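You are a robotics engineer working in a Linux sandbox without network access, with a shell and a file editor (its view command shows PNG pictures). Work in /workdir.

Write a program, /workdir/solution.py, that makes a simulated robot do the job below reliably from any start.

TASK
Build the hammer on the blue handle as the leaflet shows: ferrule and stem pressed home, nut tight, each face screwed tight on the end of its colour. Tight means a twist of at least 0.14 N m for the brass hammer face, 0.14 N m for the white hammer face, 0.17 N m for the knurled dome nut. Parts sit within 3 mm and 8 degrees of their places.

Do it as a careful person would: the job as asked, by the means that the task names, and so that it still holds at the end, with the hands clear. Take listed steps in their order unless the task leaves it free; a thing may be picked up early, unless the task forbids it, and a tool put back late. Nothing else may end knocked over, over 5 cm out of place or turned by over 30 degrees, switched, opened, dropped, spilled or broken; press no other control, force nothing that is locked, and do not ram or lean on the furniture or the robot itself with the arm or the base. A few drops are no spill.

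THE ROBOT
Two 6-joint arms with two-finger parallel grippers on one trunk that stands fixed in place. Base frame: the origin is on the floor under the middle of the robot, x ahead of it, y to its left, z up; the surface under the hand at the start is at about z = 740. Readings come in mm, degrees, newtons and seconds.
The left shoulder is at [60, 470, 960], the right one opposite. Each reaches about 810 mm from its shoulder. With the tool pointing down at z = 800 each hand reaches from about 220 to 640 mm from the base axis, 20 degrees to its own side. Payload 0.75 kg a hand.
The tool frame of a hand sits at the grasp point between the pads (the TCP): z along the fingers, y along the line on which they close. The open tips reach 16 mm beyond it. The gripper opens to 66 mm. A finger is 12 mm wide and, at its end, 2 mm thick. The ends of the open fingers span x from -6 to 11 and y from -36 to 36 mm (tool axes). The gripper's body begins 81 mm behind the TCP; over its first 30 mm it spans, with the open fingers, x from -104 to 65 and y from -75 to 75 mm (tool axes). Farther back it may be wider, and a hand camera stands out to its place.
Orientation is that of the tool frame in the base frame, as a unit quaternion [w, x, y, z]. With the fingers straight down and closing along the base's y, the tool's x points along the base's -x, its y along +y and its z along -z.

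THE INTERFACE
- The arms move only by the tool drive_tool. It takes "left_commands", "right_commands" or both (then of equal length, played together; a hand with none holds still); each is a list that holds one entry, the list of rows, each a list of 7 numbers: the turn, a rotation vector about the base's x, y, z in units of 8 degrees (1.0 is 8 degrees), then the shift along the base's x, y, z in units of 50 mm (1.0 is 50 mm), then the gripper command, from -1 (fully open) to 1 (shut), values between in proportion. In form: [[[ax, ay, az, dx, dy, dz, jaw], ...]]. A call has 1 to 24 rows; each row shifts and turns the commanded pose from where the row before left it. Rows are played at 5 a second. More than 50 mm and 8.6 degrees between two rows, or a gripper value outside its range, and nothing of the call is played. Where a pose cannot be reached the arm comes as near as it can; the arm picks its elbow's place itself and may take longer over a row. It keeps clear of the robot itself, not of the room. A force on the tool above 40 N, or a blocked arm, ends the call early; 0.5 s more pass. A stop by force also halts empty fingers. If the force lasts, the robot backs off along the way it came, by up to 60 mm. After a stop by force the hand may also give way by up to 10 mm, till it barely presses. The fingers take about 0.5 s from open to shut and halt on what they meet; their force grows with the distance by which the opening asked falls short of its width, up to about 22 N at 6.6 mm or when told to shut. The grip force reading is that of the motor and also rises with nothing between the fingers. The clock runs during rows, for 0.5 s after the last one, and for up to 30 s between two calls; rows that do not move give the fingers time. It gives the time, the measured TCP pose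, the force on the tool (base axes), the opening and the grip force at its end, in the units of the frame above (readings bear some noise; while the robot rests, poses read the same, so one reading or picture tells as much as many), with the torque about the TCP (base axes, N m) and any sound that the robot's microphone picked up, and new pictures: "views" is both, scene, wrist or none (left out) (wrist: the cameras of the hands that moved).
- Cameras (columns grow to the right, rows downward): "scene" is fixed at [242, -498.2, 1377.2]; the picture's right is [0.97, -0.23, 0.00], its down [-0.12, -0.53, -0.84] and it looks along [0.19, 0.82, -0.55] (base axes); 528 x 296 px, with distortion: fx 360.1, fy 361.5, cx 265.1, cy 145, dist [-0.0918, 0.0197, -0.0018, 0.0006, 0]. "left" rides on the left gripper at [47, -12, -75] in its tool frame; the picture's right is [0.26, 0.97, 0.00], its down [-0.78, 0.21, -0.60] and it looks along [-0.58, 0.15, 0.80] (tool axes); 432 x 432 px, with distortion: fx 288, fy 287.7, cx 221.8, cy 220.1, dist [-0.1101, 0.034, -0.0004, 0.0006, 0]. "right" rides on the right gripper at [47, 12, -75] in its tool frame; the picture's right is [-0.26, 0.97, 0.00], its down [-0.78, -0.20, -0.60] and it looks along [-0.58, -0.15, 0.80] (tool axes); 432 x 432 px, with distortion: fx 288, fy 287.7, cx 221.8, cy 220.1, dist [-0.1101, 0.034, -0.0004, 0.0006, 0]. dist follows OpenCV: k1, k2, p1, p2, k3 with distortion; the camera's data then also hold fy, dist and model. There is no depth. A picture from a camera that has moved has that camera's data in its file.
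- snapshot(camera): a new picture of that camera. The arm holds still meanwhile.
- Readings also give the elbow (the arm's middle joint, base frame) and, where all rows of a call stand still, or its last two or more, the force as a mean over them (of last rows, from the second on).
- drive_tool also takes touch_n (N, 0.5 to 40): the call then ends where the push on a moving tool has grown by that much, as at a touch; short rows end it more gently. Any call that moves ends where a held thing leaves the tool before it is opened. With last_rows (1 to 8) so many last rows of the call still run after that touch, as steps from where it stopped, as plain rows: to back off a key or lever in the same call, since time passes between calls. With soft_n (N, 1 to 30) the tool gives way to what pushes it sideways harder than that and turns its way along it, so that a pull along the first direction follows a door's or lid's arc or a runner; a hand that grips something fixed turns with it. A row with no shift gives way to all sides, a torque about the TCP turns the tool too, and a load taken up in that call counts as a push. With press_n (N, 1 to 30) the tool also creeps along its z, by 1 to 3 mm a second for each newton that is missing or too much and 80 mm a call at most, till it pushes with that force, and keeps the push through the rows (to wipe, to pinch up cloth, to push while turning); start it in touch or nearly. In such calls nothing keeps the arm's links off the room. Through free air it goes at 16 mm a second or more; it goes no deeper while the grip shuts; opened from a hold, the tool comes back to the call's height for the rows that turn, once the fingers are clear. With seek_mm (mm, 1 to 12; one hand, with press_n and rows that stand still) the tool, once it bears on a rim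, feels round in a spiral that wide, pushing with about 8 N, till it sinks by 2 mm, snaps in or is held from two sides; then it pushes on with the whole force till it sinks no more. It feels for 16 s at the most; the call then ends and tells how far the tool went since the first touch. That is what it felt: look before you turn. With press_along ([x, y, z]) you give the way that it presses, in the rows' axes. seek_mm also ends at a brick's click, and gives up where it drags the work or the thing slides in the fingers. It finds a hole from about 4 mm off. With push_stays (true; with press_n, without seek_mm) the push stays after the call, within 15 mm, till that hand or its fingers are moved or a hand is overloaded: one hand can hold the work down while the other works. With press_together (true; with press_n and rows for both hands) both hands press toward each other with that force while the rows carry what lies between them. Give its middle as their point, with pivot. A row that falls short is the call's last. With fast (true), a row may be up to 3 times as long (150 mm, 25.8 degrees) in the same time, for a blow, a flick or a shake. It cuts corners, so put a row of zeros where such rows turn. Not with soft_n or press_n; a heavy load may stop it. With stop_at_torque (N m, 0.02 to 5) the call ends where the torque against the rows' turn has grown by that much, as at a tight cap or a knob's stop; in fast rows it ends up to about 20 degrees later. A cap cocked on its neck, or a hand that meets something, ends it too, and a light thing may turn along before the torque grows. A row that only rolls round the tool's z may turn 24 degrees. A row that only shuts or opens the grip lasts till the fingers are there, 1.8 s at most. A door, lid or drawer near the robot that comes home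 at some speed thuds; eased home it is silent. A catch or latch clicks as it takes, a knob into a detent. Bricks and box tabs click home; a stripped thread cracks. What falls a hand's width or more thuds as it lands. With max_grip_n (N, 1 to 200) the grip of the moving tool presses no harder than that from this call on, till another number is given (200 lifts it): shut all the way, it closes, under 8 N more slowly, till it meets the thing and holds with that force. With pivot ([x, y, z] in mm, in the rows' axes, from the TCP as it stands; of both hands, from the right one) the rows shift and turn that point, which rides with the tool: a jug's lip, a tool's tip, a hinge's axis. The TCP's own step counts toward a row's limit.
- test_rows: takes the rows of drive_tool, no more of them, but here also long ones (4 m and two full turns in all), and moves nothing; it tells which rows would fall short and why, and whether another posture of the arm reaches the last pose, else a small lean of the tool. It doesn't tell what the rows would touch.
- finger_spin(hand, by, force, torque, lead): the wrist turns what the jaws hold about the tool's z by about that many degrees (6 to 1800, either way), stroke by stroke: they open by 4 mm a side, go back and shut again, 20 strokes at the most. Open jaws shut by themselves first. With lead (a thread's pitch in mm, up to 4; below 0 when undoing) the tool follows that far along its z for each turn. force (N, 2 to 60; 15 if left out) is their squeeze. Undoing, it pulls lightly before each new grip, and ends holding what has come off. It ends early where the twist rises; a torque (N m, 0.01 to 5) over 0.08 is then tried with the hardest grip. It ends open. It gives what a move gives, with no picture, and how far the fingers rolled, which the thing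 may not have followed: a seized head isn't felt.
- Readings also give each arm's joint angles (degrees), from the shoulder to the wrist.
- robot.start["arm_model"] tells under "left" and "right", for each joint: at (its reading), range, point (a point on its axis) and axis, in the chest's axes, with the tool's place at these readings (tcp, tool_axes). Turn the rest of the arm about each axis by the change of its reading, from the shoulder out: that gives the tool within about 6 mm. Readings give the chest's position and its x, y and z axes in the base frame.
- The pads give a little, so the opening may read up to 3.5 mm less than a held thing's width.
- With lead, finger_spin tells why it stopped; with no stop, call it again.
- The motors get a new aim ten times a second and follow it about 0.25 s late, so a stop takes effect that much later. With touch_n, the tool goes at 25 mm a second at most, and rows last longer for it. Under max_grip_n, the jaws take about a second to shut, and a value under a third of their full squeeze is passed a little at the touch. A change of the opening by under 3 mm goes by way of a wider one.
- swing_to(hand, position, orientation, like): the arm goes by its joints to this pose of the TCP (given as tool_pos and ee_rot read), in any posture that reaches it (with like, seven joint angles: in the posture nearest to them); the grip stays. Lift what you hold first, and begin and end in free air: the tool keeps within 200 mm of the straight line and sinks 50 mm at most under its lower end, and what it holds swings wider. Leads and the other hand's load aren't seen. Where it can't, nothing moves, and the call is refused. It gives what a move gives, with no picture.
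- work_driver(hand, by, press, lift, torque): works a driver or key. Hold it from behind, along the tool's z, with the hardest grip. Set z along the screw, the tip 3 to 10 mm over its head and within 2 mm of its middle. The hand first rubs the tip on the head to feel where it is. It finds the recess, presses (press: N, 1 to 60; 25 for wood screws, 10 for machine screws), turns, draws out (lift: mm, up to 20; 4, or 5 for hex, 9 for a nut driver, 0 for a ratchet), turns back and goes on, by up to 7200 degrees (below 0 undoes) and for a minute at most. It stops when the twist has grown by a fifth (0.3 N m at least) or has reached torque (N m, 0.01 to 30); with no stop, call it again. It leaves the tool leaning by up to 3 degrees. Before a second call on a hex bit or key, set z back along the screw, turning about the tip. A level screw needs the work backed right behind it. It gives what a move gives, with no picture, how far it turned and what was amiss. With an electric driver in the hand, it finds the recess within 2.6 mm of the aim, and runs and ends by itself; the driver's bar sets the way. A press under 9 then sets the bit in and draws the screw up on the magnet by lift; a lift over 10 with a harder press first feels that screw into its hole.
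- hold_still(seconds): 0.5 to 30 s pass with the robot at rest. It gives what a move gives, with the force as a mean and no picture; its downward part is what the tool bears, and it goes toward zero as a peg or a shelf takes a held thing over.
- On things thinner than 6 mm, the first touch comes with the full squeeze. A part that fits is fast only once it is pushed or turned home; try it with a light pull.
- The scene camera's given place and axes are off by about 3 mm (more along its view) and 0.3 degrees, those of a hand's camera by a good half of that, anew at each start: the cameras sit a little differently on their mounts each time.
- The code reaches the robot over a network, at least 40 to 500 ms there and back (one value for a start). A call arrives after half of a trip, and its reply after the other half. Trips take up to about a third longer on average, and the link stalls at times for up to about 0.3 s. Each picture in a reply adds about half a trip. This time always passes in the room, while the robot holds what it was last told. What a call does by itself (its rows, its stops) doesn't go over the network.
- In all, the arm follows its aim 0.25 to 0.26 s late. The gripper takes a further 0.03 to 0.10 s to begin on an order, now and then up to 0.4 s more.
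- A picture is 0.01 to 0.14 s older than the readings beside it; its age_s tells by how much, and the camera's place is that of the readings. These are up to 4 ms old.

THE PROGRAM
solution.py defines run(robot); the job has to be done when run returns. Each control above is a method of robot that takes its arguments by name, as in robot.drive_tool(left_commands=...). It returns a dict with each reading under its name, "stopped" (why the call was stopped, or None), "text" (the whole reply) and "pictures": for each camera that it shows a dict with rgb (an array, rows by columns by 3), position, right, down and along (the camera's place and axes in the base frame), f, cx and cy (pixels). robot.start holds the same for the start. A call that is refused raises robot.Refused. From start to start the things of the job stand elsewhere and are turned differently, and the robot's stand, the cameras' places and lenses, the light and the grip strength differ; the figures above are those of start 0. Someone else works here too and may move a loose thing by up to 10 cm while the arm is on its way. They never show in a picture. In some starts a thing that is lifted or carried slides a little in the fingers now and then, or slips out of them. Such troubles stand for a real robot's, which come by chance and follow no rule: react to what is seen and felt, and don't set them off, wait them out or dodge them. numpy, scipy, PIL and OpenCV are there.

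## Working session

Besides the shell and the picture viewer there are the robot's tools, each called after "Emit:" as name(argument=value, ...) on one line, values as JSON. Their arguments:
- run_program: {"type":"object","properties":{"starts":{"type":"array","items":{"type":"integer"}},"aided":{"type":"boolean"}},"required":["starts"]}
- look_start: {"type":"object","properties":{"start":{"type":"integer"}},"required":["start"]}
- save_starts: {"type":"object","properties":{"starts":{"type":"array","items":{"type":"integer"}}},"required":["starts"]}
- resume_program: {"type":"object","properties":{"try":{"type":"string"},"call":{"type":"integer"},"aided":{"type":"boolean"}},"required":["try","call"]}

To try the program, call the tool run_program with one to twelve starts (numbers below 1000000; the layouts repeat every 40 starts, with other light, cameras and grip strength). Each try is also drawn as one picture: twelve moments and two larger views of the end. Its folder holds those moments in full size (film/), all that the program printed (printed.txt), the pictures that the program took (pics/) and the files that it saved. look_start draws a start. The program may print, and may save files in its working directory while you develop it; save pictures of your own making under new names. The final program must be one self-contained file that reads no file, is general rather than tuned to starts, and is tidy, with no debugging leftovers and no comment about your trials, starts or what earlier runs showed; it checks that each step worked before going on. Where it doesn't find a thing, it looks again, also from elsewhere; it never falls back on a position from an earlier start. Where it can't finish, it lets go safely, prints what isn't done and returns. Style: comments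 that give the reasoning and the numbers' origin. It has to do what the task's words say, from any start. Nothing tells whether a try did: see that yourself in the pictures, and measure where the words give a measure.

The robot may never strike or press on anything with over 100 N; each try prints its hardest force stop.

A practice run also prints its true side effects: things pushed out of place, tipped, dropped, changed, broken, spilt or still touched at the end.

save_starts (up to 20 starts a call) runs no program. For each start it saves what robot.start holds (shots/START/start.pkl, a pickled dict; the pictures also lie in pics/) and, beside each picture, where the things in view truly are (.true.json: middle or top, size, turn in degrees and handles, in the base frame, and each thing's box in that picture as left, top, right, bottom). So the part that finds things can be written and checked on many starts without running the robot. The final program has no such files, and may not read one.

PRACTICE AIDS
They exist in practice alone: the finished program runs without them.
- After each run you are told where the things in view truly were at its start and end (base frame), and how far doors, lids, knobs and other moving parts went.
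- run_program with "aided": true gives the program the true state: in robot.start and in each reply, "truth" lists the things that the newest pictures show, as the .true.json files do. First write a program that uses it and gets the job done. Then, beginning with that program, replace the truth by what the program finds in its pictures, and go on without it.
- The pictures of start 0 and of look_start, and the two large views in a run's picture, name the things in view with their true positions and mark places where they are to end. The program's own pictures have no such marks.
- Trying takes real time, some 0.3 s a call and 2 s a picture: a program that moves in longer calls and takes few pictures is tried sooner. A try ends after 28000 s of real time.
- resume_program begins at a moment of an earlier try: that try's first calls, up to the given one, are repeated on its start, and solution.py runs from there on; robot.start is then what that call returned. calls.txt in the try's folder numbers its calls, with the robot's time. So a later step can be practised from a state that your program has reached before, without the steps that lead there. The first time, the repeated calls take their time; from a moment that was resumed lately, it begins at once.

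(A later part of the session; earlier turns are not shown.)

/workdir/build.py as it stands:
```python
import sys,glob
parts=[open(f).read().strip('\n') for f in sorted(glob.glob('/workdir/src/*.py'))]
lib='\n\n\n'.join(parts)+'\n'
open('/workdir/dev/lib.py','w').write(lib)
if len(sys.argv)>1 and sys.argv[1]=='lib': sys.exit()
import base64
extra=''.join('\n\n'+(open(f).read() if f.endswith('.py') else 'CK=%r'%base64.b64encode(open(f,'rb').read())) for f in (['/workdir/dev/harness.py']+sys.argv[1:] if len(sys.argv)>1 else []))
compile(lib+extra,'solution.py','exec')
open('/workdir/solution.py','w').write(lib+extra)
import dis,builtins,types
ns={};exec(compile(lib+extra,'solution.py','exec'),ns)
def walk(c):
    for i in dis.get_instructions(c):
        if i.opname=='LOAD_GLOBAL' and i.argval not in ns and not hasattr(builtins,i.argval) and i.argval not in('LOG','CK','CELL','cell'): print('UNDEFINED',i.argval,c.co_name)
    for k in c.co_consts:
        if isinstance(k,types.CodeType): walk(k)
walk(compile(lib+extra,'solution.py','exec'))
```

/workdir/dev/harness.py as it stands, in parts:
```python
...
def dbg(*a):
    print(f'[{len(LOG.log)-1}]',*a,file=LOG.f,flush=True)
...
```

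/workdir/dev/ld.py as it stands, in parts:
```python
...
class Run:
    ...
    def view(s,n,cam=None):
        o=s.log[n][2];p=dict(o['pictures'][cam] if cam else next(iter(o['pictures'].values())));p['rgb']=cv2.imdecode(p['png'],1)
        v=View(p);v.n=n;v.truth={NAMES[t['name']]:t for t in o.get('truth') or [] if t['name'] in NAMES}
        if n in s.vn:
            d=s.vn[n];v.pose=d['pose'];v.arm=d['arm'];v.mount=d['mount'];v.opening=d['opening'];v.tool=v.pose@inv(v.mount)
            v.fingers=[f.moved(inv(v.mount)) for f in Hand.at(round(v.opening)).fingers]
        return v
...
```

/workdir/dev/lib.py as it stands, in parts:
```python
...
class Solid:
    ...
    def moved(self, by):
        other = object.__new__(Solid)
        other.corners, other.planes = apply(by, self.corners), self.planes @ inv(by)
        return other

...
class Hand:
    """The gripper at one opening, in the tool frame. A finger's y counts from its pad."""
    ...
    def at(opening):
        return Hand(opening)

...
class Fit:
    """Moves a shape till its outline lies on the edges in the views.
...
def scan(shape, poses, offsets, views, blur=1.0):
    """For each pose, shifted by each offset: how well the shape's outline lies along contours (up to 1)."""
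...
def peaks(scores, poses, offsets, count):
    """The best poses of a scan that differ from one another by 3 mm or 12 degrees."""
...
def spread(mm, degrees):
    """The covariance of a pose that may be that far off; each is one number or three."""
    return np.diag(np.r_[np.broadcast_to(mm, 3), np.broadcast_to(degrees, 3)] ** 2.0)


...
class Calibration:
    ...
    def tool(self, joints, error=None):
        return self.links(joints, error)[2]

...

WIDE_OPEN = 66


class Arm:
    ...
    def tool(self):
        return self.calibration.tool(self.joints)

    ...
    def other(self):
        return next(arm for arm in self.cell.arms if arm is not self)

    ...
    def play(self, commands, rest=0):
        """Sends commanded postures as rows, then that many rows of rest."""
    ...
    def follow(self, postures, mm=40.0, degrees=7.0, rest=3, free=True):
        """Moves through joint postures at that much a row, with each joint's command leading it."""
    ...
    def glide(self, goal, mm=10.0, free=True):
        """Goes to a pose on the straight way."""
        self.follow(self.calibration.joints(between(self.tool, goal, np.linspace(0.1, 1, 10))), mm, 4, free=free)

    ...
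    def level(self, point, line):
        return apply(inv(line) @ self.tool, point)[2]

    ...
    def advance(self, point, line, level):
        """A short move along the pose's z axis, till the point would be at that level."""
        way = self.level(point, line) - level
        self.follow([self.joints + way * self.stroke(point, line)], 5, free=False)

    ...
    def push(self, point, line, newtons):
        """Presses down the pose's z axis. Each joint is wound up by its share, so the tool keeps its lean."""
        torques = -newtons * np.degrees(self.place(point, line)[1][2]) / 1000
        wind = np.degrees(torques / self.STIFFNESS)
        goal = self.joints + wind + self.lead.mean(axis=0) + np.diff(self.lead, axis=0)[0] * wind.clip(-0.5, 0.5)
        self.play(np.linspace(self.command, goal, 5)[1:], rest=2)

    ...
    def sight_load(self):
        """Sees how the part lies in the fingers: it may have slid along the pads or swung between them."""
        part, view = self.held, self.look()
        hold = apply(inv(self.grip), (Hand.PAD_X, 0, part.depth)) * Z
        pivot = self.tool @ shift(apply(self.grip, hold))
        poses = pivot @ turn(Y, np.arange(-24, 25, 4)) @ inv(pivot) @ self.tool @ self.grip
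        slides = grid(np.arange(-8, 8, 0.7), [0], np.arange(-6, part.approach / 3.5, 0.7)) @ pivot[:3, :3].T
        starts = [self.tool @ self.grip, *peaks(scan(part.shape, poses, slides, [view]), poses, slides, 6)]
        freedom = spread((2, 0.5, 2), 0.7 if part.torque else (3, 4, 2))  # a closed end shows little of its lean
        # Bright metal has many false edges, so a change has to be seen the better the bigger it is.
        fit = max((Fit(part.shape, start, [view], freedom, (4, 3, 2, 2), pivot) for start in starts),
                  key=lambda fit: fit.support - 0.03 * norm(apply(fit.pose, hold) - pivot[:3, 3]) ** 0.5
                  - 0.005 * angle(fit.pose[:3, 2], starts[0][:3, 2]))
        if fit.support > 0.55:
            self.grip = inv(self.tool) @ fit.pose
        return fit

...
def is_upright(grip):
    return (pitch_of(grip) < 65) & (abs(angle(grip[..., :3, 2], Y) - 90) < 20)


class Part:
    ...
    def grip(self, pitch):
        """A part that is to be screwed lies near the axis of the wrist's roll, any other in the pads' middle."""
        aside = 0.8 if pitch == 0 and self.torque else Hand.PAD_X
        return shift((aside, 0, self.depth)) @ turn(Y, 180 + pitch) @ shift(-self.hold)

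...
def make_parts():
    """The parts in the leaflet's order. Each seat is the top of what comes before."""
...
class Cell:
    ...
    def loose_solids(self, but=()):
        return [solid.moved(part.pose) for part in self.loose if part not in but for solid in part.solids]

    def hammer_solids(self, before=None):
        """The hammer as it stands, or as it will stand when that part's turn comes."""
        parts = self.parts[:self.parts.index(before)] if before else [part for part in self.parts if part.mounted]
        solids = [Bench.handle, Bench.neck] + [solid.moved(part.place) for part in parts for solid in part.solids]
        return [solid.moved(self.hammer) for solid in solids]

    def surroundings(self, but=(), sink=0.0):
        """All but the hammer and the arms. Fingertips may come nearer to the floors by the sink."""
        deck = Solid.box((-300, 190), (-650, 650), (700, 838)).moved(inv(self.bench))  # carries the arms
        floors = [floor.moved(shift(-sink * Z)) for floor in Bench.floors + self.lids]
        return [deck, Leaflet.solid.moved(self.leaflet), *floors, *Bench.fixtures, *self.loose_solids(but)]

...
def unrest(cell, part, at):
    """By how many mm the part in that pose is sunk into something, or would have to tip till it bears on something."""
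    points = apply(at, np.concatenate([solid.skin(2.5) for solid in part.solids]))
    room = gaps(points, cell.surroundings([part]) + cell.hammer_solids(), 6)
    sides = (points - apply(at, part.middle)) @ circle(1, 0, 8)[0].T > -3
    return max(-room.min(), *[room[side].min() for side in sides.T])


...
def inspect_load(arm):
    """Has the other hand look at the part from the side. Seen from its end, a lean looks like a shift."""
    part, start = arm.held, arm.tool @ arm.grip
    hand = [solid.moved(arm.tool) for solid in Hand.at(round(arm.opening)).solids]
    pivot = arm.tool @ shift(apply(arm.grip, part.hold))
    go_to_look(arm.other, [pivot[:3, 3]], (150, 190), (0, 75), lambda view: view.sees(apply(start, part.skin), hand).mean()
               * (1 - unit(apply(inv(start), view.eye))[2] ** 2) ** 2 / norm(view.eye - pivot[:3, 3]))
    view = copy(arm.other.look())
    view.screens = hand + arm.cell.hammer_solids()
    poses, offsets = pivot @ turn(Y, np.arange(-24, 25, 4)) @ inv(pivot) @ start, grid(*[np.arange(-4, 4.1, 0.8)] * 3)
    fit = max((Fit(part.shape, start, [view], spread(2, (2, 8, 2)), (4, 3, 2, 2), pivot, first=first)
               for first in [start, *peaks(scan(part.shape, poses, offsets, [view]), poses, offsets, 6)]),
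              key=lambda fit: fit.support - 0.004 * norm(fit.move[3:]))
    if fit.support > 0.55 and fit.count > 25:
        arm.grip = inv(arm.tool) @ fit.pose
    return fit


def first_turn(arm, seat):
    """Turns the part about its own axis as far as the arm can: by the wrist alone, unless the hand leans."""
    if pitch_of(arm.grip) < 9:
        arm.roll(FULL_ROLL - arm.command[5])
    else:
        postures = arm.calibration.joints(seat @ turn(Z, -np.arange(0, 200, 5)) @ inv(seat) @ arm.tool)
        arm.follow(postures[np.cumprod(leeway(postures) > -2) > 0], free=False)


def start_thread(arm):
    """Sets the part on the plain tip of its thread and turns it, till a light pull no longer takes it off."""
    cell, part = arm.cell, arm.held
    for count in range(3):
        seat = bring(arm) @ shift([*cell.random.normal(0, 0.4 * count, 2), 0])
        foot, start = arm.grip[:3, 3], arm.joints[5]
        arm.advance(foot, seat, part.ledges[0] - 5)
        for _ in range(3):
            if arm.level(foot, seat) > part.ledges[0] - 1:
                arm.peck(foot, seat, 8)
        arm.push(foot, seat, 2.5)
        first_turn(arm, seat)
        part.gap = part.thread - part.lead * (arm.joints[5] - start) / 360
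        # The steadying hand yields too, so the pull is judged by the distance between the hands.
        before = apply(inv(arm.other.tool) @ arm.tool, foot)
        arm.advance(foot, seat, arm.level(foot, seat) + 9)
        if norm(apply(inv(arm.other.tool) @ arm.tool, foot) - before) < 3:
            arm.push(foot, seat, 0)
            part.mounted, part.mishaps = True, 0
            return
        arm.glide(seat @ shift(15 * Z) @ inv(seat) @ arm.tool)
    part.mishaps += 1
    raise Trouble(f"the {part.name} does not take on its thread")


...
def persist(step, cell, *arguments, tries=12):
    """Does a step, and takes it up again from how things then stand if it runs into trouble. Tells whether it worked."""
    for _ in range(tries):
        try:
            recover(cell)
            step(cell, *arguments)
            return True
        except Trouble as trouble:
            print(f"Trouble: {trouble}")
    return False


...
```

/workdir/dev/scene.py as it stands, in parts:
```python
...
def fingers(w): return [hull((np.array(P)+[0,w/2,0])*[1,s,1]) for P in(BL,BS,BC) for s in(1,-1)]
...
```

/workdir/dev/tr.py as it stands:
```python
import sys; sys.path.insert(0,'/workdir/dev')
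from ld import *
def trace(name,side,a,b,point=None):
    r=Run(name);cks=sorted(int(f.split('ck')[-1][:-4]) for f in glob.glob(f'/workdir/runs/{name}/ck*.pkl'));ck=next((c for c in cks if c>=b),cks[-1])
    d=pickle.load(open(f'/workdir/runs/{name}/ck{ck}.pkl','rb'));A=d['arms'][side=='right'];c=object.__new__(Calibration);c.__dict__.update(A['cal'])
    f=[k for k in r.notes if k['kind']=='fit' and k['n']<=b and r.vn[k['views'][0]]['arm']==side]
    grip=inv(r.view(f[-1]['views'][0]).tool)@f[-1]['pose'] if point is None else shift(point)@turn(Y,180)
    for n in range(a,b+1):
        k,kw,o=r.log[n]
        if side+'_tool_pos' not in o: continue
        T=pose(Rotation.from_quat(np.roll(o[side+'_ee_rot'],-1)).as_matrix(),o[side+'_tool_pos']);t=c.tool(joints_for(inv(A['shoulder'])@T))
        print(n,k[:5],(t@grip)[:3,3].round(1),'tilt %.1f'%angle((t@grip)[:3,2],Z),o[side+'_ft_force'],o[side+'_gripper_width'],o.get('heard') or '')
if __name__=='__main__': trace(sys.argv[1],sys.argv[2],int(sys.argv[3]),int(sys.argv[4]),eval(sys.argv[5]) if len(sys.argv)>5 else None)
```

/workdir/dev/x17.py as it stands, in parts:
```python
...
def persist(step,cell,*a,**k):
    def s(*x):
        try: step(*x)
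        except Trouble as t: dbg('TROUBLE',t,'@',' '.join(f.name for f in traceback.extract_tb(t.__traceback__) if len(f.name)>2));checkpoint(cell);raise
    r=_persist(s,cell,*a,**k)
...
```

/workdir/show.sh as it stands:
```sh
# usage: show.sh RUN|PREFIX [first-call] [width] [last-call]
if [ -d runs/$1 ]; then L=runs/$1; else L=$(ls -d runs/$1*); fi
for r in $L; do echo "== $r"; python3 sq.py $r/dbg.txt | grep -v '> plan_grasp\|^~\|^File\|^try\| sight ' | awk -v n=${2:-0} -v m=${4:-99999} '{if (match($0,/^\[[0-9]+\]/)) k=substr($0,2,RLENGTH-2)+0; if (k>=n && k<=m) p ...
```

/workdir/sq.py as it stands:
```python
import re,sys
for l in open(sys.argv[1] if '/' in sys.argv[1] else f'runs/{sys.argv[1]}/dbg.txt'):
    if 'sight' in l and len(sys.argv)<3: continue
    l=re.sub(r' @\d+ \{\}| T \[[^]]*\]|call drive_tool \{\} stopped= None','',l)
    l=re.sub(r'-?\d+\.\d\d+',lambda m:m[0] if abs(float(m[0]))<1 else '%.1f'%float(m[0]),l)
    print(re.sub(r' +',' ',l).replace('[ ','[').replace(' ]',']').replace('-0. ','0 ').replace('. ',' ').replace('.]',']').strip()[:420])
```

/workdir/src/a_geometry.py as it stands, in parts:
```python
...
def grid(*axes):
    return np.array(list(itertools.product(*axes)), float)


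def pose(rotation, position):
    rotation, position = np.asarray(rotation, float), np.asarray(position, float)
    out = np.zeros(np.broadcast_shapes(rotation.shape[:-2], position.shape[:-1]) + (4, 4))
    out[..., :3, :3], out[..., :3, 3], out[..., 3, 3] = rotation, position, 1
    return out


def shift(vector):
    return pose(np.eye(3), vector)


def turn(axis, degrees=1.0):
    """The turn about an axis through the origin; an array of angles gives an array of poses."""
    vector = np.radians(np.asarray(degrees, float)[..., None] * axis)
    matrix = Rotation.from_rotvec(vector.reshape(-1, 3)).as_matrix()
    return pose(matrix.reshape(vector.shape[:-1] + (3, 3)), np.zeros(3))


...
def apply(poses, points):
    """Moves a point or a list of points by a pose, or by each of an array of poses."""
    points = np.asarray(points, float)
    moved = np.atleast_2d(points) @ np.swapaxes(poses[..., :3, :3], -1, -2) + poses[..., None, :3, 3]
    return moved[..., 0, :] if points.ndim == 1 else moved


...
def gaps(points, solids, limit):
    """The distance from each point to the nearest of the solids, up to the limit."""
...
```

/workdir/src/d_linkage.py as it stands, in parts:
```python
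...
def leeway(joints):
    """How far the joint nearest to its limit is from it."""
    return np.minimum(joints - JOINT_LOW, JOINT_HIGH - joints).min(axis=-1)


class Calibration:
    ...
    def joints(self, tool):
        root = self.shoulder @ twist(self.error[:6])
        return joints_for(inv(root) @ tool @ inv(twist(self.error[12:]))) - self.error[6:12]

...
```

```bash
cd /workdir && bash show.sh 052_start23 280 150 800 | grep -v "^\[[0-9]*\] hammer" | cut -c1-140 | head -120
```

```text
== runs/052_start23
[280] inspect nut 79 0.91 [1.9 -0.28 0.44 -0.14 4.0 -0.05] centre [1.2 0.16 262.9] tilt 4.6 yaw 11.2 TRUTH nut [1 2 262] tilt 5 yaw 85.0
[280] > steady right handle nut t 588
[284] > take right handle t 597
[289] > start_thread left t 606
[289] > bring left t 606
[291] inhand left at [0.37 0.53 17.7] pitch 23.9 w 22.6 43 0.8 centre [-3.0 2.2 253.3] tilt 4.4 TRUTH nut [-2 2 255] tilt 1 yaw 87.0
[295] > first_turn left t 614
[298] > steady right handle nut t 620
[298] > run_down left nut t 620
[309] regrip nut gap 7.9 true 7.0 tips [1.2 -0.36 9.9] lean 14.2 w 24.2 27.0 J6 -45
[309] gap nut 8.0 sup 0.82 ang 33 nut [0 2 233] tilt 0 yaw 63.0
[321] regrip nut gap 7.7 true 7.0 tips [1.3 -0.03 9.6] lean 13.1 w 24.2 27.0 J6 -45
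[321] gap nut 7.1 sup 0.83 ang 32 nut [0 1 233] tilt 0 yaw -26.0
[337] regrip nut gap 7.1 true 7.0 tips [-0.07 1.4 3.7] lean 10.8 w 23.7 27.0 J6 -45
[337] gap nut 6.8 sup 0.81 ang 33 nut [0 3 233] tilt 1 yaw -116.0
[355] regrip nut gap 6.6 true 7.0 tips [2.2 -0.03 6.9] lean 11.3 w 23.8 27.0 J6 -45
[355] gap nut 6.4 sup 0.76 ang 31 nut [0 2 233] tilt 0 yaw 157.0
[366] regrip nut gap 6.2 true 6.0 tips [0.4 0.02 10.4] lean 10.9 w 23.7 27.0 J6 -45
[366] gap nut 5.6 sup 0.75 ang 30 nut [-1 2 232] tilt 1 yaw 72.0
[371] regrip nut gap 5.6 true 6.0 tips [-0.45 -0.37 10.0] lean 10.9 w 23.4 27.0 J6 -45
[371] gap nut 5.3 sup 0.78 ang 31 nut [0 2 232] tilt 0 yaw -12.0
[388] regrip nut gap 5.1 true 6.0 tips [0.16 0.09 6.2] lean 12.2 w 23.5 27.0 J6 -45
[388] gap nut 4.9 sup 0.76 ang 31 nut [0 2 232] tilt 0 yaw -100.0
[405] regrip nut gap 4.7 true 5.0 tips [-0.16 0.08 9.7] lean 11.0 w 23.4 27.0 J6 -45
[405] gap nut 4.7 sup 0.73 ang 30 nut [1 1 231] tilt 0 yaw 170.0
[425] TROUBLE the left hand shut to 31 mm on the nut @ screw_on run_down regrip regrip
[425] checkpoint 425
[433] gap nut 5.2 sup 0.69 ang 82 nut [1 1 231] tilt 0 yaw 80.0
[435] gap nut 5.4 sup 0.75 ang 75 nut [1 1 231] tilt 0 yaw 80.0
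[437] gap nut 5.3 sup 0.70 ang 72 nut [1 1 231] tilt 0 yaw 80.0
[437] > steady right handle nut t 800
[443] > take right handle t 815
[447] > run_down left nut t 823
[454] regrip nut gap 5.3 true 5.0 tips [-0.99 -0.04 8.2] lean 13.8 w 23.8 27.0 J6 -45
[454] gap nut 4.8 sup 0.74 ang 32 nut [0 3 231] tilt 1 yaw 80.0
[466] regrip nut gap 4.7 true 5.0 tips [0.29 -0.15 10.0] lean 13.7 w 23.7 27.0 J6 -45
[466] gap nut 5.0 sup 0.77 ang 33 nut [1 3 231] tilt 1 yaw -10.0
[478] regrip nut gap 4.5 true 4.0 tips [2.1 0.66 9.2] lean 14.5 w 23.8 27.0 J6 -45
[478] gap nut 4.7 sup 0.76 ang 33 nut [2 3 230] tilt 0 yaw -99.0
[490] regrip nut gap 4.3 true 4.0 tips [0.96 0.38 9.2] lean 13.0 w 23.7 27.0 J6 -45
[490] gap nut 4.1 sup 0.75 ang 31 nut [0 5 230] tilt 1 yaw 169.0
[500] regrip nut gap 3.9 true 4.0 tips [-0.48 -0.25 8.4] lean 12.3 w 23.7 27.0 J6 -45
[500] gap nut 3.8 sup 0.76 ang 32 nut [0 6 230] tilt 1 yaw 80.0
[511] regrip nut gap 3.5 true 4.0 tips [-0.24 0.47 4.7] lean 11.6 w 23.4 27.0 J6 -45
[511] gap nut 3.2 sup 0.73 ang 31 nut [0 6 230] tilt 1 yaw -10.0
[525] regrip nut gap 3.1 true 3.0 tips [-0.7 -0.36 8.3] lean 11.0 w 23.4 27.0 J6 -45
[525] gap nut 3.1 sup 0.74 ang 29 nut [0 6 229] tilt 1 yaw -99.0
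[539] regrip nut gap 2.8 true 3.0 tips [0.31 0.01 7.4] lean 11.0 w 23.5 27.0 J6 -45
[539] gap nut 3.0 sup 0.68 ang 30 nut [0 5 229] tilt 1 yaw 171.0
[550] regrip nut gap 2.6 true 3.0 tips [0.77 0.26 4.5] lean 9.6 w 23.2 27.0 J6 -45
[550] gap nut 2.9 sup 0.67 ang 31 nut [1 4 229] tilt 1 yaw 80.0
[563] regrip nut gap 2.4 true 2.0 tips [-0.04 -0.05 4.1] lean 10.6 w 23.4 27.0 J6 -45
[563] gap nut 2.4 sup 0.64 ang 29 nut [0 6 228] tilt 1 yaw -11.0
[579] regrip nut gap 2.1 true 1.0 tips [0.97 1.6 3.5] lean 8.5 w 25.4 27.0 J6 -45
[579] gap nut 2.1 sup 0.68 ang 28 nut [0 6 228] tilt 1 yaw -99.0
[593] regrip nut gap 1.8 true 2.0 tips [-0.8 -1.7 4.2] lean 7.9 w 23.4 27.0 J6 -45
[593] gap nut 1.6 sup 0.69 ang 29 nut [0 6 228] tilt 1 yaw 171.0
[608] regrip nut gap 1.4 true 1.0 tips [0.03 0.27 3.7] lean 7.1 w 23.0 27.0 J6 -35
[608] gap nut 1.2 sup 0.78 ang 28 nut [0 7 227] tilt 2 yaw 76.0
[619] regrip nut gap 1.0 true 1.1 tips [0.29 -0.71 3.9] lean 7.0 w 22.7 27.0 J6 -35
[619] gap nut 1.0 sup 0.65 ang 29 nut [-1 8 227] tilt 2 yaw 6.0
[632] regrip nut gap 0.8 true 1.0 tips [1.4 0.43 7.0] lean 7.5 w 23.2 27.0 J6 -35
[632] gap nut 0.5 sup 0.61 ang 29 nut [0 5 227] tilt 1 yaw -60.0
[649] regrip nut gap 0.4 true 0.0 tips [-2.9 0.19 3.5] lean 10.4 w 25.3 27.0 J6 -35
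[649] gap nut 0.9 sup 0.67 ang 32 nut [-1 8 227] tilt 2 yaw -128.0
[661] regrip nut gap 0.4 true 0.0 tips [0.31 0.01 6.3] lean 11.1 w 23.0 27.0 J6 -35
[661] gap nut 0.4 sup 0.69 ang 31 nut [0 5 226] tilt 1 yaw 158.0
[678] regrip nut gap 0.2 true 0.0 tips [-2.8 1.6 1.4] lean 9.0 w 25.3 27.0 J6 -35
[678] gap nut 0.1 sup 0.69 ang 31 nut [1 5 226] tilt 1 yaw 94.0
[694] regrip nut gap 0.0 true 0.0 tips [0.77 3.2 9.9] lean 8.1 w 22.7 27.0 J6 -35
[694] gap nut -0.5 sup 0.68 ang 28 nut [-1 6 226] tilt 1 yaw 35.0
[694] > square_up left nut t 1124
[703] regrip nut gap -0.2 true 0.0 tips [0.51 1.2 2.4] lean 7.2 w 22.2 41.9 J6 35.0
[720] regrip nut gap -0.2 true 0.0 tips [0.35 -0.79 3.9] lean 15.3 w 22.6 41.9 J6 19.2
[724] > steady right head nut t 1161
[728] > take right head t 1168
[734] > tighten left nut t 1178
[752] regrip nut gap -0.2 true 0.0 tips [0.51 -0.28 5.8] lean 13.6 w 23.0 27.7 J6 -35
[772] regrip nut gap 0.0 true 0.0 tips [-0.3 -0.27 5.7] lean 13.4 w 23.4 27.7 J6 -35
[788] gap nut 0.5 sup 0.68 ang 84 nut [0 2 226] tilt 0 yaw 130.0
[788] DONE nut
[788] checkpoint 788
[788] > locate brass face t 1244
[788] < plan_grasp 0.9 right pitch 0 open 46
[792] seen brass face 126 0.78 [0 -0.5 0.5]
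[792] > take right brass face t 1255
[798] inhand right at [1.2 0.02 9.2] pitch 0.4 w 27.2 93 0.8 centre [-33.7 -144.2 49.6] tilt 0.8 TRUTH brass face [-33 -143 48] tilt 1 yaw 1
```

```bash
cd /workdir && bash show.sh 052_start39 0 170 430 | grep -v "seen \|locate" | awk '/DONE sleeve/{f=1} f' | cut -c1-170 | head -120
```

```text
[125] DONE sleeve
[125] checkpoint 125
[125] < plan_grasp 5.0 right pitch 30 open 46
[129] > take right head t 298
[141] inhand right at [3.0 -0.09 9.5] pitch 29.5 w 27.8 232 0.8 centre [38.9 -137.5 53.2] tilt 0.9 TRUTH head [39 -137 53] tilt 89 yaw -132.0
[141] > put_down right t 313
[142] call drive_tool {} stopped= stopped in row 8 (right hand): the held thing left the tool; the commanded pose is now the measured one stopped in row 8 (right hand): t
[143] TROUBLE stopped in row 8 (right hand): the held thing left the tool; the commanded pose is now the measured one @ slide_on fetch put_down travel follow play
[143] checkpoint 143
[162] match NEAR head 0.15 [38 -138 14] 5 e 95.1 t 91/90
[162] > look_closely t 360
[172] match NEAR head 0.59 [-43 -89 14] 5 e 0.2 t 89/90
[188] match NEAR head 0.15 [42 -134 13] 6 e 96.4 t 1/90
[188] > look_closely t 471
[197] match NEAR head 0.58 [-43 -89 14] 5 e 0.4 t 90/90
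[212] match NEAR head 0.09 [40 -135 15] 6 e 94.3 t 92/90
[212] > look_closely t 568
[220] match NEAR head 0.57 [-43 -89 14] 5 e 0.4 t 90/90
[220] checkpoint 220
[223] hammer l 563 0.58 [-0.11 -0.08 7.0] [-0.18 0.52 203.4] TRUTH head [-43 -89 14] tilt
[223] gap head 3.1 sup 0.33 ang 85 head [-43 -89 14] tilt 90 yaw -11.0
[225] hammer l 620 0.57 [-0.02 -0.11 8.7] [-0.46 0.16 203.0] TRUTH head [-43 -89 14] tilt
[225] gap head 21.0 sup 0.24 ang 68 head [-43 -89 14] tilt 90 yaw -11.0
[227] hammer l 589 0.57 [-0.01 0.17 9.8] [0.11 -0.28 203.1] TRUTH head [-43 -89 14] tilt
[227] gap head -1.6 sup 0.26 ang 84 head [-43 -89 14] tilt 90 yaw -11.0
[227] checkpoint 227
[241] match NEAR nut 0.68 [-68 -84 9] 5 e 0.7 t 1/0
[241] match NEAR brass face 0.84 [-129 -281 1] 4 e 1.3 t 25/34
[241] match NEAR white face 0.90 [-127 -157 10] 3 e 0.9 t 0/0
[241] match white face 0.90 [-127 -157 10] 3 e 0.9 t 0/0
[241] match nut 0.68 [-68 -84 9] 5 e 0.7 t 1/0
[241] match head 0.76 [-43 -89 14] 5 e 0.3 t 89/90
[241] match nut 0.61 [-39 -71 15] 4 e 32.0 t 50/0
[241] > look_closely t 671
[251] match NEAR head 0.80 [-43 -89 14] 5 e 0.4 t 90/90
[251] > look_closely t 727
[258] match NEAR nut 0.80 [-68 -83 10] 5 e 0.7 t 0/0
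[258] < plan_grasp 11.5 right pitch 114 open 46
[263] > take right head t 766
[276] call drive_tool {} stopped= stopped in row 8 (right hand): the held thing left the tool; the commanded pose is now the measured one stopped in row 8 (right hand): t
[277] TROUBLE stopped in row 8 (right hand): the held thing left the tool; the commanded pose is now the measured one @ slide_on fetch pick glide follow play
[277] checkpoint 277
[298] match NEAR head 0.20 [-50 -91 14] 6 e 5.1 t 92/90
[316] match NEAR head 0.38 [-54 -91 15] 6 e 1.3 t 89/90
[334] match NEAR head 0.39 [-54 -91 15] 6 e 1.3 t 89/90
[334] checkpoint 334
[336] hammer r 415 0.49 [0.29 -0.07 10.3] [-0.11 -0.91 202.6] TRUTH head [-55 -90 14] tilt
[336] gap head 18.0 sup 0.28 ang 78 head [-55 -90 14] tilt 90 yaw -7.0
[338] hammer r 433 0.55 [-0.19 -0.15 7.2] [-0.49 -0.45 203.1] TRUTH head [-55 -90 14] tilt
[338] gap head 1.1 sup 0.26 ang 83 head [-55 -90 14] tilt 90 yaw -7.0
[340] hammer r 565 0.48 [0.01 -0.22 6.9] [-0.61 -0.3 202.9] TRUTH head [-55 -90 14] tilt
[340] gap head 2.8 sup 0.17 ang 78 head [-55 -90 14] tilt 90 yaw -7.0
[340] checkpoint 340
[358] match NEAR nut 0.39 [-81 -80 8] 4 e 2.4 t 68/0
[358] match NEAR brass face 0.82 [-129 -280 2] 2 e 0.9 t 34/34
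[358] match NEAR white face 0.91 [-127 -157 10] 3 e 0.9 t 1/0
[358] match white face 0.90 [-127 -157 10] 3 e 0.9 t 1/0
[358] match nut 0.71 [-80 -81 9] 4 e 0.5 t 2/0
[358] match head 0.79 [-55 -90 14] 4 e 0.4 t 89/90
[358] > look_closely t 1081
[366] match NEAR nut 0.72 [-80 -81 9] 5 e 0.6 t 2/0
[366] < plan_grasp 10.4 right pitch 90 open 46
[370] > take right head t 1148
[379] inhand right at [-13.6 -1.1 18.6] pitch 90.6 w 25.4 174 0.6 centre [-55.7 -93.2 48.4] tilt 89.7 TRUTH head [-55 -93 48] tilt 89 yaw -6.0
[379] > hand_over right t 1160
[382] inhand right at [-13.7 -1.0 18.5] pitch 91.2 w 25.4 175 0.62 centre [-32.8 -102.1 119.0] tilt 44.7 TRUTH head [-33 -102 118] tilt 46 yaw 163.0
[386] > take left head t 1179
[396] inhand left at [3.9 0.21 9.0] pitch 30.0 w 27.8 232 0.83 centre [-31.3 -103.0 119.5] tilt 43.6 TRUTH head [-31 -102 119] tilt 46 yaw 163.0
[396] > bring left t 1198
[400] inhand left at [0.35 0.28 14.6] pitch 27.5 w 27.8 231 0.83 centre [-0.28 0.77 250.6] tilt 2.5 TRUTH head [0 1 250] tilt 90 yaw -178.0
[401] hammer l 0 0.0 [0 0 6.9] [0 0 203.7] TRUTH head [0 1 250] tilt
[409] > pass_ledge left t 1220
[411] > pass_ledge left t 1223
[417] > press_home left t 1234
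[423] hammer l 552 0.7 [-0.02 -0.07 6.8] [-1.0 -0.26 204.4] TRUTH head [0 0 204] tilt
[423] gap head 0.2 sup 0.70 ang 86 head [0 0 204] tilt 90 yaw -142.0
[423] DONE head
[423] checkpoint 423
[423] < plan_grasp 1.1 left pitch 10 open 42
[427] > take left nut t 1256
```

```bash
cd /workdir && bash show.sh 052_start8 730 170 830 | cut -c1-170 | head -40; for r in 8 34 23; do bash show.sh 052_start$r 0 210 | grep -B4 -A3 "TROUBLE stopped"; done
```

```text
== runs/052_start8
[730] seen white face 63 0.95 [2 -1.5 1.8]
[730] > take left white face t 1244
[738] inhand left at [0.83 -0.05 11.8] pitch 1.3 w 26.7 57 0.91 centre [-18.6 -135.4 167.2] tilt 72.2 TRUTH white face [-18 -136 165] tilt 108 yaw 35.0
[744] inspect white face 89 0.82 [-6.2 -1.4 3.4 0.12 1.6 -0.01] centre [-3.7 53.8 206.2] tilt 89.4 yaw 1.0 TRUTH white face [3 54 205] tilt 91 yaw 0.0
[744] > steady right head white face t 1283
[747] hammer r 554 0.75 [-0.04 -0.08 -1.1] [-1.1 -1.1 204.6] TRUTH head [-1 0 204] tilt
[747] > take right head t 1290
[751] > start_thread left t 1299
[751] > bring left t 1299
[753] inhand left at [0.36 -0.43 14.0] pitch 10.2 w 26.7 57 0.74 centre [8.1 62.0 204.5] tilt 89.0 TRUTH white face [8 62 204] tilt 90 yaw -1.0
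[754] hammer l 370 0.78 [-0.89 0.05 -1.4] [0.24 2.6 203.5] TRUTH head [0 0 204] tilt
[759] > first_turn left t 1310
[763] > bring left t 1321
[763] TROUBLE the white face cannot be put on as it lies in the left hand @ screw_on start_thread bring seat_for
[763] checkpoint 763
[766] > put_down left t 1326
[770] inhand left at [0.64 -0.14 16.2] pitch 2.3 w 26.7 55 0.92 centre [-31.2 176.7 51.1] tilt 8.5 TRUTH white face [-31 176 50] tilt 171 yaw 47.0
[774] > locate white face t 1348
[774] < plan_grasp 0.6 left pitch 0 open 46
[777] seen white face 77 0.92 [3.5 -2.2 1.3]
[777] > locate white face t 1352
[777] < plan_grasp 0.6 left pitch 0 open 46
[780] seen white face 78 0.96 [0.1 0 0.8]
[780] > take left white face t 1355
[788] inhand left at [1.1 -0.06 10.6] pitch 0.5 w 26.7 58 0.9 centre [-30.9 177.6 55.3] tilt 1.1 TRUTH white face [-31 177 53] tilt 179 yaw 48.0
[794] inspect white face 81 0.83 [4.6 -0.55 4.2 -0.55 -1.6 -0.02] centre [7.0 58.9 202.3] tilt 92.5 yaw -2.6 TRUTH white face [2 61 203] tilt 87 yaw -4.0
[794] > steady right head white face t 1386
[797] hammer r 531 0.75 [-0.16 0.06 -0.75] [-0.16 -0.65 204.8] TRUTH head [0 0 204] tilt
[797] > take right head t 1393
[801] > start_thread left t 1402
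[801] > bring left t 1402
[803] inhand left at [0.31 -0.21 13.2] pitch 9.8 w 26.7 57 0.9 centre [-4.6 62.0 206.1] tilt 93.9 TRUTH white face [-6 61 206] tilt 88 yaw -5.0
[804] hammer l 412 0.76 [-0.66 -0.1 -0.63] [0.18 2.3 203.8] TRUTH head [0 0 204] tilt
[809] > first_turn left t 1413
[813] > steady right head white face t 1424
[813] > tighten left white face t 1424
[822] hammer l 437 0.52 [-0.74 -0.03 -0.65] [-0.95 3.0 204.0] TRUTH head [-3 2 204] tilt
[825] regrip white face gap 3.5 true 3.0 tips [0.23 -0.05 7.7] lean 0.6 w 27.0 27.8 J6 -160
[496] seen brass face 121 0.82 [2.2 -2 1.4]
[496] > take right brass face t 862
[504] inhand right at [0.8 0.11 9.6] pitch 0.4 w 27.0 94 0.89 centre [-52.1 -134.4 49.3] tilt 1.6 TRUTH brass face [-51 -134 48] tilt 1 yaw 166.0
[506] call drive_tool {} stopped= stopped in row 1 (right hand): the held thing left the tool; the commanded pose is now the measured one stopped in row 1 (right hand): the held thing left the tool; the command
[507] TROUBLE stopped in row 1 (right hand): the held thing left the tool; the commanded pose is now the measured one @ screw_on travel follow play
[507] checkpoint 507
[509] > locate brass face t 883
[527] match NEAR brass face -0.15 [-42 -133 10] 6 e 48.6 t 5/90
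[232] match NEAR nut 0.00 [113 178 17] 0 e 436.2 t 0/0
[232] < plan_grasp 3.2 left pitch 20 open 42
[236] > take left nut t 548
[250] call drive_tool {} stopped= stopped in row 4 (left hand): the held thing left the tool; the commanded pose is now the measured one stopped in row 4 (left hand): the held thing left the tool; the commanded
[251] TROUBLE stopped in row 4 (left hand): the held thing left the tool; the commanded pose is now the measured one @ screw_on fetch pick glide follow play
[251] checkpoint 251
[253] > locate nut t 569
[268] match NEAR nut 0.43 [-104 -201 13] 4 e 10.8 t 56/0
[144] seen head 236 0.80 [0.1 0 -0.4]
[144] seen brass face 72 0.71 [0.2 0.1 0.2]
[144] > take right head t 330
[152] call drive_tool {} stopped= stopped in row 8 (right hand): the held thing left the tool; the commanded pose is now the measured one stopped in row 8 (right hand): the held thing left the tool; the command
[153] TROUBLE stopped in row 8 (right hand): the held thing left the tool; the commanded pose is now the measured one @ slide_on fetch pick glide follow play
[153] checkpoint 153
[155] > locate head t 346
[170] match NEAR head 0.79 [35 -139 22] 5 e 0.9 t 0/90
```

```bash
cd /workdir && python3 - <<'E'
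from dev.ed import sub
sub('e','''        poses = pivot @ turn(Y, np.arange(-24, 25, 4)) @ inv(pivot) @ self.tool @ self.grip
''','''        shows_lean = not (part.torque and is_upright(self.grip))  # on a closed end, a lean looks like a shift
        poses = pivot @ turn(Y, SWINGS if shows_lean else [0]) @ inv(pivot) @ self.tool @ self.grip
''')
sub('e','''        freedom = spread((2, 0.5, 2), 0.7 if part.torque else (3, 4, 2))  # a closed end shows little of its lean
''','''        freedom = spread((2, 0.5, 2), (3, 4, 2) if shows_lean else 0.7)
''')
sub('e','''        if fit.support > 0.55:
            self.grip = inv(self.tool) @ fit.pose
''','''        pads = apply(inv(fit.pose) @ self.tool, grid((0, 8), [0], (5, Hand.TIP - 2)))
        if fit.support > 0.55 and gaps(pads, part.solids, 1).min() < 0:
            self.grip = inv(self.tool) @ fit.pose
''')
sub('e','''WIDE_OPEN = 66
''','''WIDE_OPEN = 66
SWINGS = np.arange(-24, 25, 4)  # degrees by which a part may have swung between the pads
''')
sub('k','''    """Has the other hand look at the part from the side. Seen from its end, a lean looks like a shift."""''',
'''    """Has the other hand see from the side how the part leans in the fingers."""''')
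sub('k','''pivot @ turn(Y, np.arange(-24, 25, 4)) @ inv(pivot) @ start, grid(*[np.arange(-4, 4.1, 0.8)] * 3)
    fit = max((Fit(part.shape, start, [view], spread(2, (2, 8, 2)),''','''pivot @ turn(Y, SWINGS) @ inv(pivot) @ start, grid(*[np.arange(-8, 8.1, 0.7)] * 2, [0]) @ view.pose[:3, :3].T
    fit = max((Fit(part.shape, start, [view], spread(4, (2, 8, 2)),''')
sub('k','''    if fit.support > 0.55 and fit.count > 25:
        arm.grip = inv(arm.tool) @ fit.pose
''','''    # With little of the bench in view that camera's aim is 2 degrees off, so only a clear lean counts, and no shift.
    if fit.support > 0.55 and fit.count > 25 and abs(fit.move[4]) > 4:
        arm.grip = inv(arm.tool) @ pivot @ turn(Y, fit.move[4]) @ inv(pivot) @ start
''')
sub('k','''        arm.follow(postures[np.cumprod(leeway(postures) > -2) > 0], free=False)''',
'''        slack = leeway(postures)
        arm.follow(postures[np.cumprod(slack > min(slack[0], 0) - 2) > 0], free=False)''')
sub('k','''        arm.push(foot, seat, 2.5)
        first_turn(arm, seat)
        part.gap = part.thread - part.lead * (arm.joints[5] - start) / 360
        # The steadying hand yields too, so the pull is judged by the distance between the hands.
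        before = apply(inv(arm.other.tool) @ arm.tool, foot)
        arm.advance(foot, seat, arm.level(foot, seat) + 9)
        if norm(apply(inv(arm.other.tool) @ arm.tool, foot) - before) < 3:
            arm.push(foot, seat, 0)
            part.mounted, part.mishaps = True, 0
            return
        arm.glide(''','''        arm.push(foot, seat, 2.5)
        part.mounted, part.gap = True, part.thread
        first_turn(arm, seat)
        part.gap -= part.lead * (arm.joints[5] - start) / 360
        if holds_on(arm, seat):
            part.mishaps = 0
            return
        part.mounted = False
        arm.glide(''')
sub('k','''def start_thread(arm):''','''def holds_on(arm, seat):
    """Pulls lightly at the part. The steadying hand yields, so what tells is the distance between the hands."""
    foot, command = arm.grip[:3, 3], arm.command
    before = norm(apply(inv(arm.other.tool) @ arm.tool, foot))
    arm.advance(foot, seat, arm.level(foot, seat) + 9)
    if norm(apply(inv(arm.other.tool) @ arm.tool, foot)) > before + 3:
        return False
    arm.play(np.linspace(arm.command, command, 4)[1:], rest=2)
    arm.push(foot, seat, 0)
    return True


def start_thread(arm):''')
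sub('l','''        except Trouble as trouble:
''','''        except (Trouble, ArithmeticError, LookupError, ValueError) as trouble:  # a state past reckoning is trouble too
''')
sub('h','''    room = gaps(points, cell.surroundings([part]) + cell.hammer_solids(), 6)
''','''    room = gaps(points, cell.surroundings(cell.parts) + cell.hammer_solids(), 6)
    room = np.minimum(room, gaps(points, cell.loose_solids([part]), 6).clip(0))  # a neighbour may have been pushed aside
''')
E
grep -n "def leeway" -A8 src/d_linkage.py; grep -n "def gaps" -A14 src/a_geometry.py; for r in 2:left:right 8:left:right 23:left:right 39:left:right; do IFS=: read n a b <<< $r; k=$(grep -m1 "first_turn" runs/052_start$n/dbg.txt | sed 's/\[\([0-9]*\)\].*/\1/'); s=$(grep -m1 "first_turn" runs/052_start$n/dbg.txt | awk '{print $4}'); o=left; [ $s = left ] && o=right; echo $n $s; python3 dev/tr.py 052_start$n $s $k $((k+4)); python3 dev/tr.py 052_start$n $o $k $((k+4)) "(0,0,8)"; done
```

```text
34:def leeway(joints):
35-    """How far the joint nearest to its limit is from it."""
36-    return np.minimum(joints - JOINT_LOW, JOINT_HIGH - joints).min(axis=-1)
37-
38-
39-class Calibration:
40-    """Where an arm's tool truly is in the bench frame, learnt from its camera's sightings of the bench.
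41-
42-    The error has 18 parts: a twist of the shoulder, a zero for each joint and a twist of the tool.
144:def gaps(points, solids, limit):
145-    """The distance from each point to the nearest of the solids, up to the limit."""
146-    columns = np.ascontiguousarray(points.reshape(-1, 3).T)
147-    out = np.full(columns.shape[1], float(limit))
148-    for solid in solids:
149-        low, high = solid.corners.min(axis=0) - limit, solid.corners.max(axis=0) + limit
150-        near = np.flatnonzero(np.all((columns > low[:, None]) & (columns < high[:, None]), axis=0))
151-        if len(near):
152-            out[near] = np.minimum(out[near], solid.distance(columns[:, near].T))
153-    return out.reshape(points.shape[:-1])
2 left
237 drive [  0.1   0.5 224.2] tilt 0.8 [-2.9, 1.7, 3.0] 22.7 
238 drive [  0.9   0.4 224. ] tilt 0.3 [-13.4, 12.4, -2.3] 22.7 
239 drive [  0.8   0.5 224.2] tilt 0.8 [0.0, -0.7, -9.2] 22.7 
240 drive [  1.1   0.8 224.2] tilt 1.0 [-14.2, 12.1, -7.8] 22.7 
241 drive [  0.4   1.2 226.1] tilt 0.9 [-12.0, 10.2, -4.2] 37.8 
237 drive [  0.5   0.5 116.4] tilt 79.9 [-1.0, -1.1, -0.6] 27.0 
238 drive [  0.5   0.4 116.5] tilt 79.9 [-0.2, -1.2, -0.4] 27.0 
239 drive [  0.3   0.7 116.6] tilt 79.9 [0.6, -0.5, 0.7] 27.0 
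240 drive [  0.4   0.6 116.5] tilt 79.9 [0.9, -1.0, -0.2] 27.0 
241 drive [  0.4   0.6 116.5] tilt 79.9 [-0.1, -0.5, -0.7] 27.0 
8 left
215 drive [ -1.4   1.9 225.2] tilt 1.0 [-0.2, 1.7, 3.2] 23.0 
216 drive [ -1.4   2.5 223.9] tilt 1.3 [-4.0, 4.0, -0.5] 22.7 
217 drive [ -1.9   2.8 224.1] tilt 1.2 [14.8, -14.6, -2.5] 22.7 
218 drive [ -1.8   2.9 224. ] tilt 1.1 [7.4, -7.3, 2.7] 22.7 
219 drive [ -2.7   3.7 225.2] tilt 1.4 [-6.5, 7.5, -3.8] 37.8 
215 drive [ -0.7  -0.3 108.2] tilt 68.6 [0.5, 0.2, -0.1] 27.3 
216 drive [ -0.6   0.1 108.1] tilt 68.7 [-1.4, -0.6, 0.2] 27.3 
217 drive [ -0.9   0.3 108.2] tilt 68.7 [0.1, 0.3, -0.1] 27.3 
218 drive [ -0.9   0.2 108.1] tilt 68.6 [-0.1, -0.5, -1.0] 27.3 
219 drive [ -0.9   0.3 108.1] tilt 68.6 [-0.5, -0.1, 0.8] 27.3 
23 left
295 drive [  0.1   0.4 223.3] tilt 0.4 [-7.1, 7.1, 1.4] 22.6 
296 drive [  0.4   0.2 223.3] tilt 0.4 [-16.2, 11.0, -4.2] 22.6 
297 drive [ -0.1   0.9 223.8] tilt 0.7 [4.3, -3.9, -7.8] 22.6 
298 drive [  0.    0.9 223.9] tilt 0.9 [-7.1, 5.8, -4.1] 22.6 
299 drive [  1.    0.3 227.5] tilt 0.6 [-14.0, 10.9, -5.4] 37.6 
295 drive [  0.5  -1.3 109.2] tilt 69.6 [-0.8, -0.7, 0.2] 27.0 
296 drive [  0.7  -1.7 109.3] tilt 69.7 [-1.2, -2.1, 0.3] 27.0 
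297 drive [  0.2  -1.1 109.8] tilt 69.8 [-0.9, -2.8, 0.1] 27.0 
298 drive [  0.4  -1.2 109.8] tilt 69.8 [-1.3, -2.3, -1.0] 27.0 
299 drive [  0.4  -1.3 109.3] tilt 69.7 [-1.0, -2.3, 0.6] 27.0 
39 left
463 drive [  0.1  -0.2 230.6] tilt 0.5 [-1.3, 1.3, 0.7] 22.4 
464 drive [  0.   -0.4 231.4] tilt 0.8 [-16.6, 12.7, -6.5] 22.4 
465 drive [  0.4  -0.6 246.6] tilt 2.7 [18.0, -14.1, 4.6] 22.4 
466 drive [ -3.2  -1.1 260.1] tilt 3.3 [-3.8, 2.7, -1.9] 22.4 
467 drive [  2.1  -0.1 247.7] tilt 0.5 [17.3, -12.1, 6.0] 22.4 
463 drive [  0.1  -0.6 109.7] tilt 70.0 [-0.6, -0.4, 1.2] 26.9 
464 drive [  0.1  -0.6 109.7] tilt 70.0 [0.4, 0.4, 0.4] 26.9 
465 drive [  0.1  -0.6 109.7] tilt 70.0 [-0.2, -0.4, 0.9] 26.9 
466 drive [  0.1  -0.6 109.7] tilt 70.0 [0.3, 0.5, 0.9] 26.9 
467 drive [  0.1  -0.6 109.7] tilt 70.0 [0.0, 0.1, 1.0] 26.9 
```

```bash
cd /workdir && python3 - <<'E'
from dev.ed import sub
sub('e','gaps(pads, part.solids, 1).min() < 0:','gaps(pads, part.solids, 3).min() < 2:  # it must still lie between the pads')
sub('dev/x17.py',"        except Trouble as t: dbg('TROUBLE',t,","        except Exception as t: dbg('TROUBLE' if isinstance(t,Trouble) else 'TROUBLE BUG '+traceback.format_exc()[-600:],t,")
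E
python3 build.py dev/x17.py; cat > dev/t8.py <<'E'
import sys; sys.path.insert(0,'/workdir/dev')
from ld import *
for name in sys.argv[1:]:
    r=Run(name);P={p.name:p for p in make_parts()}
    for n in r.notes:
        if n['kind']=='fit': last=n
        if n['kind']=='inspect':
            part=P[n['name']];tool=n['tool'];grip=inv(r.view(last['views'][0]).tool)@last['pose'];start=tool@grip
            view=r.view(n['of']);view.screens=[s.moved(tool) for s in Hand.at(round(n['opening'])).solids];pivot=tool@shift(apply(grip,part.hold))
            poses, offsets = pivot @ turn(Y, SWINGS) @ inv(pivot) @ start, grid(*[np.arange(-8, 8.1, 0.7)] * 2, [0]) @ view.pose[:3, :3].T
            fit = max((Fit(part.shape, start, [view], spread(4, (2, 8, 2)), (4, 3, 2, 2), pivot, first=first) for first in [start, *peaks(scan(part.shape, poses, offsets, [view]), poses, offsets, 6)]), key=lambda fit: fit.support - 0.004 * norm(fit.move[3:]))
            print(name,n['name'],fit.count,'%.2f'%fit.support,fit.move.round(1))
E
python3 dev/t8.py 052_start36 052_start39 052_start8
```

```text
052_start36 nut 96 0.70 [-0.1  0.4 -1.4  0.1 15.1 -0. ]
052_start36 brass face 100 0.73 [-5.3  0.2  2.3  0.5 -0.2 -0. ]
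052_start36 white face 76 0.82 [ 2.8  0.5  1.3 -0.3  4.1  0. ]
052_start39 nut 67 0.85 [ 2.3  1.5 -0.9 -0.1  4.1 -0. ]
052_start39 brass face 104 0.83 [-5.3  0.1  2.1  0.3  0.2  0. ]
052_start39 white face 93 0.83 [-0.8  0.3  2.8 -0.4  1.7  0. ]
052_start8 nut 60 0.96 [ 1.6 -1.2 -0.6  0.1 -0.8  0. ]
052_start8 brass face 92 0.78 [-6.3  0.1  1.3  0.  -0.1  0. ]
052_start8 white face 95 0.81 [-7.2 -1.6  3.   0.1  1.3 -0. ]
052_start8 white face 113 0.82 [-6.3  0.9  1.6  0.1 -0.3  0. ]
```

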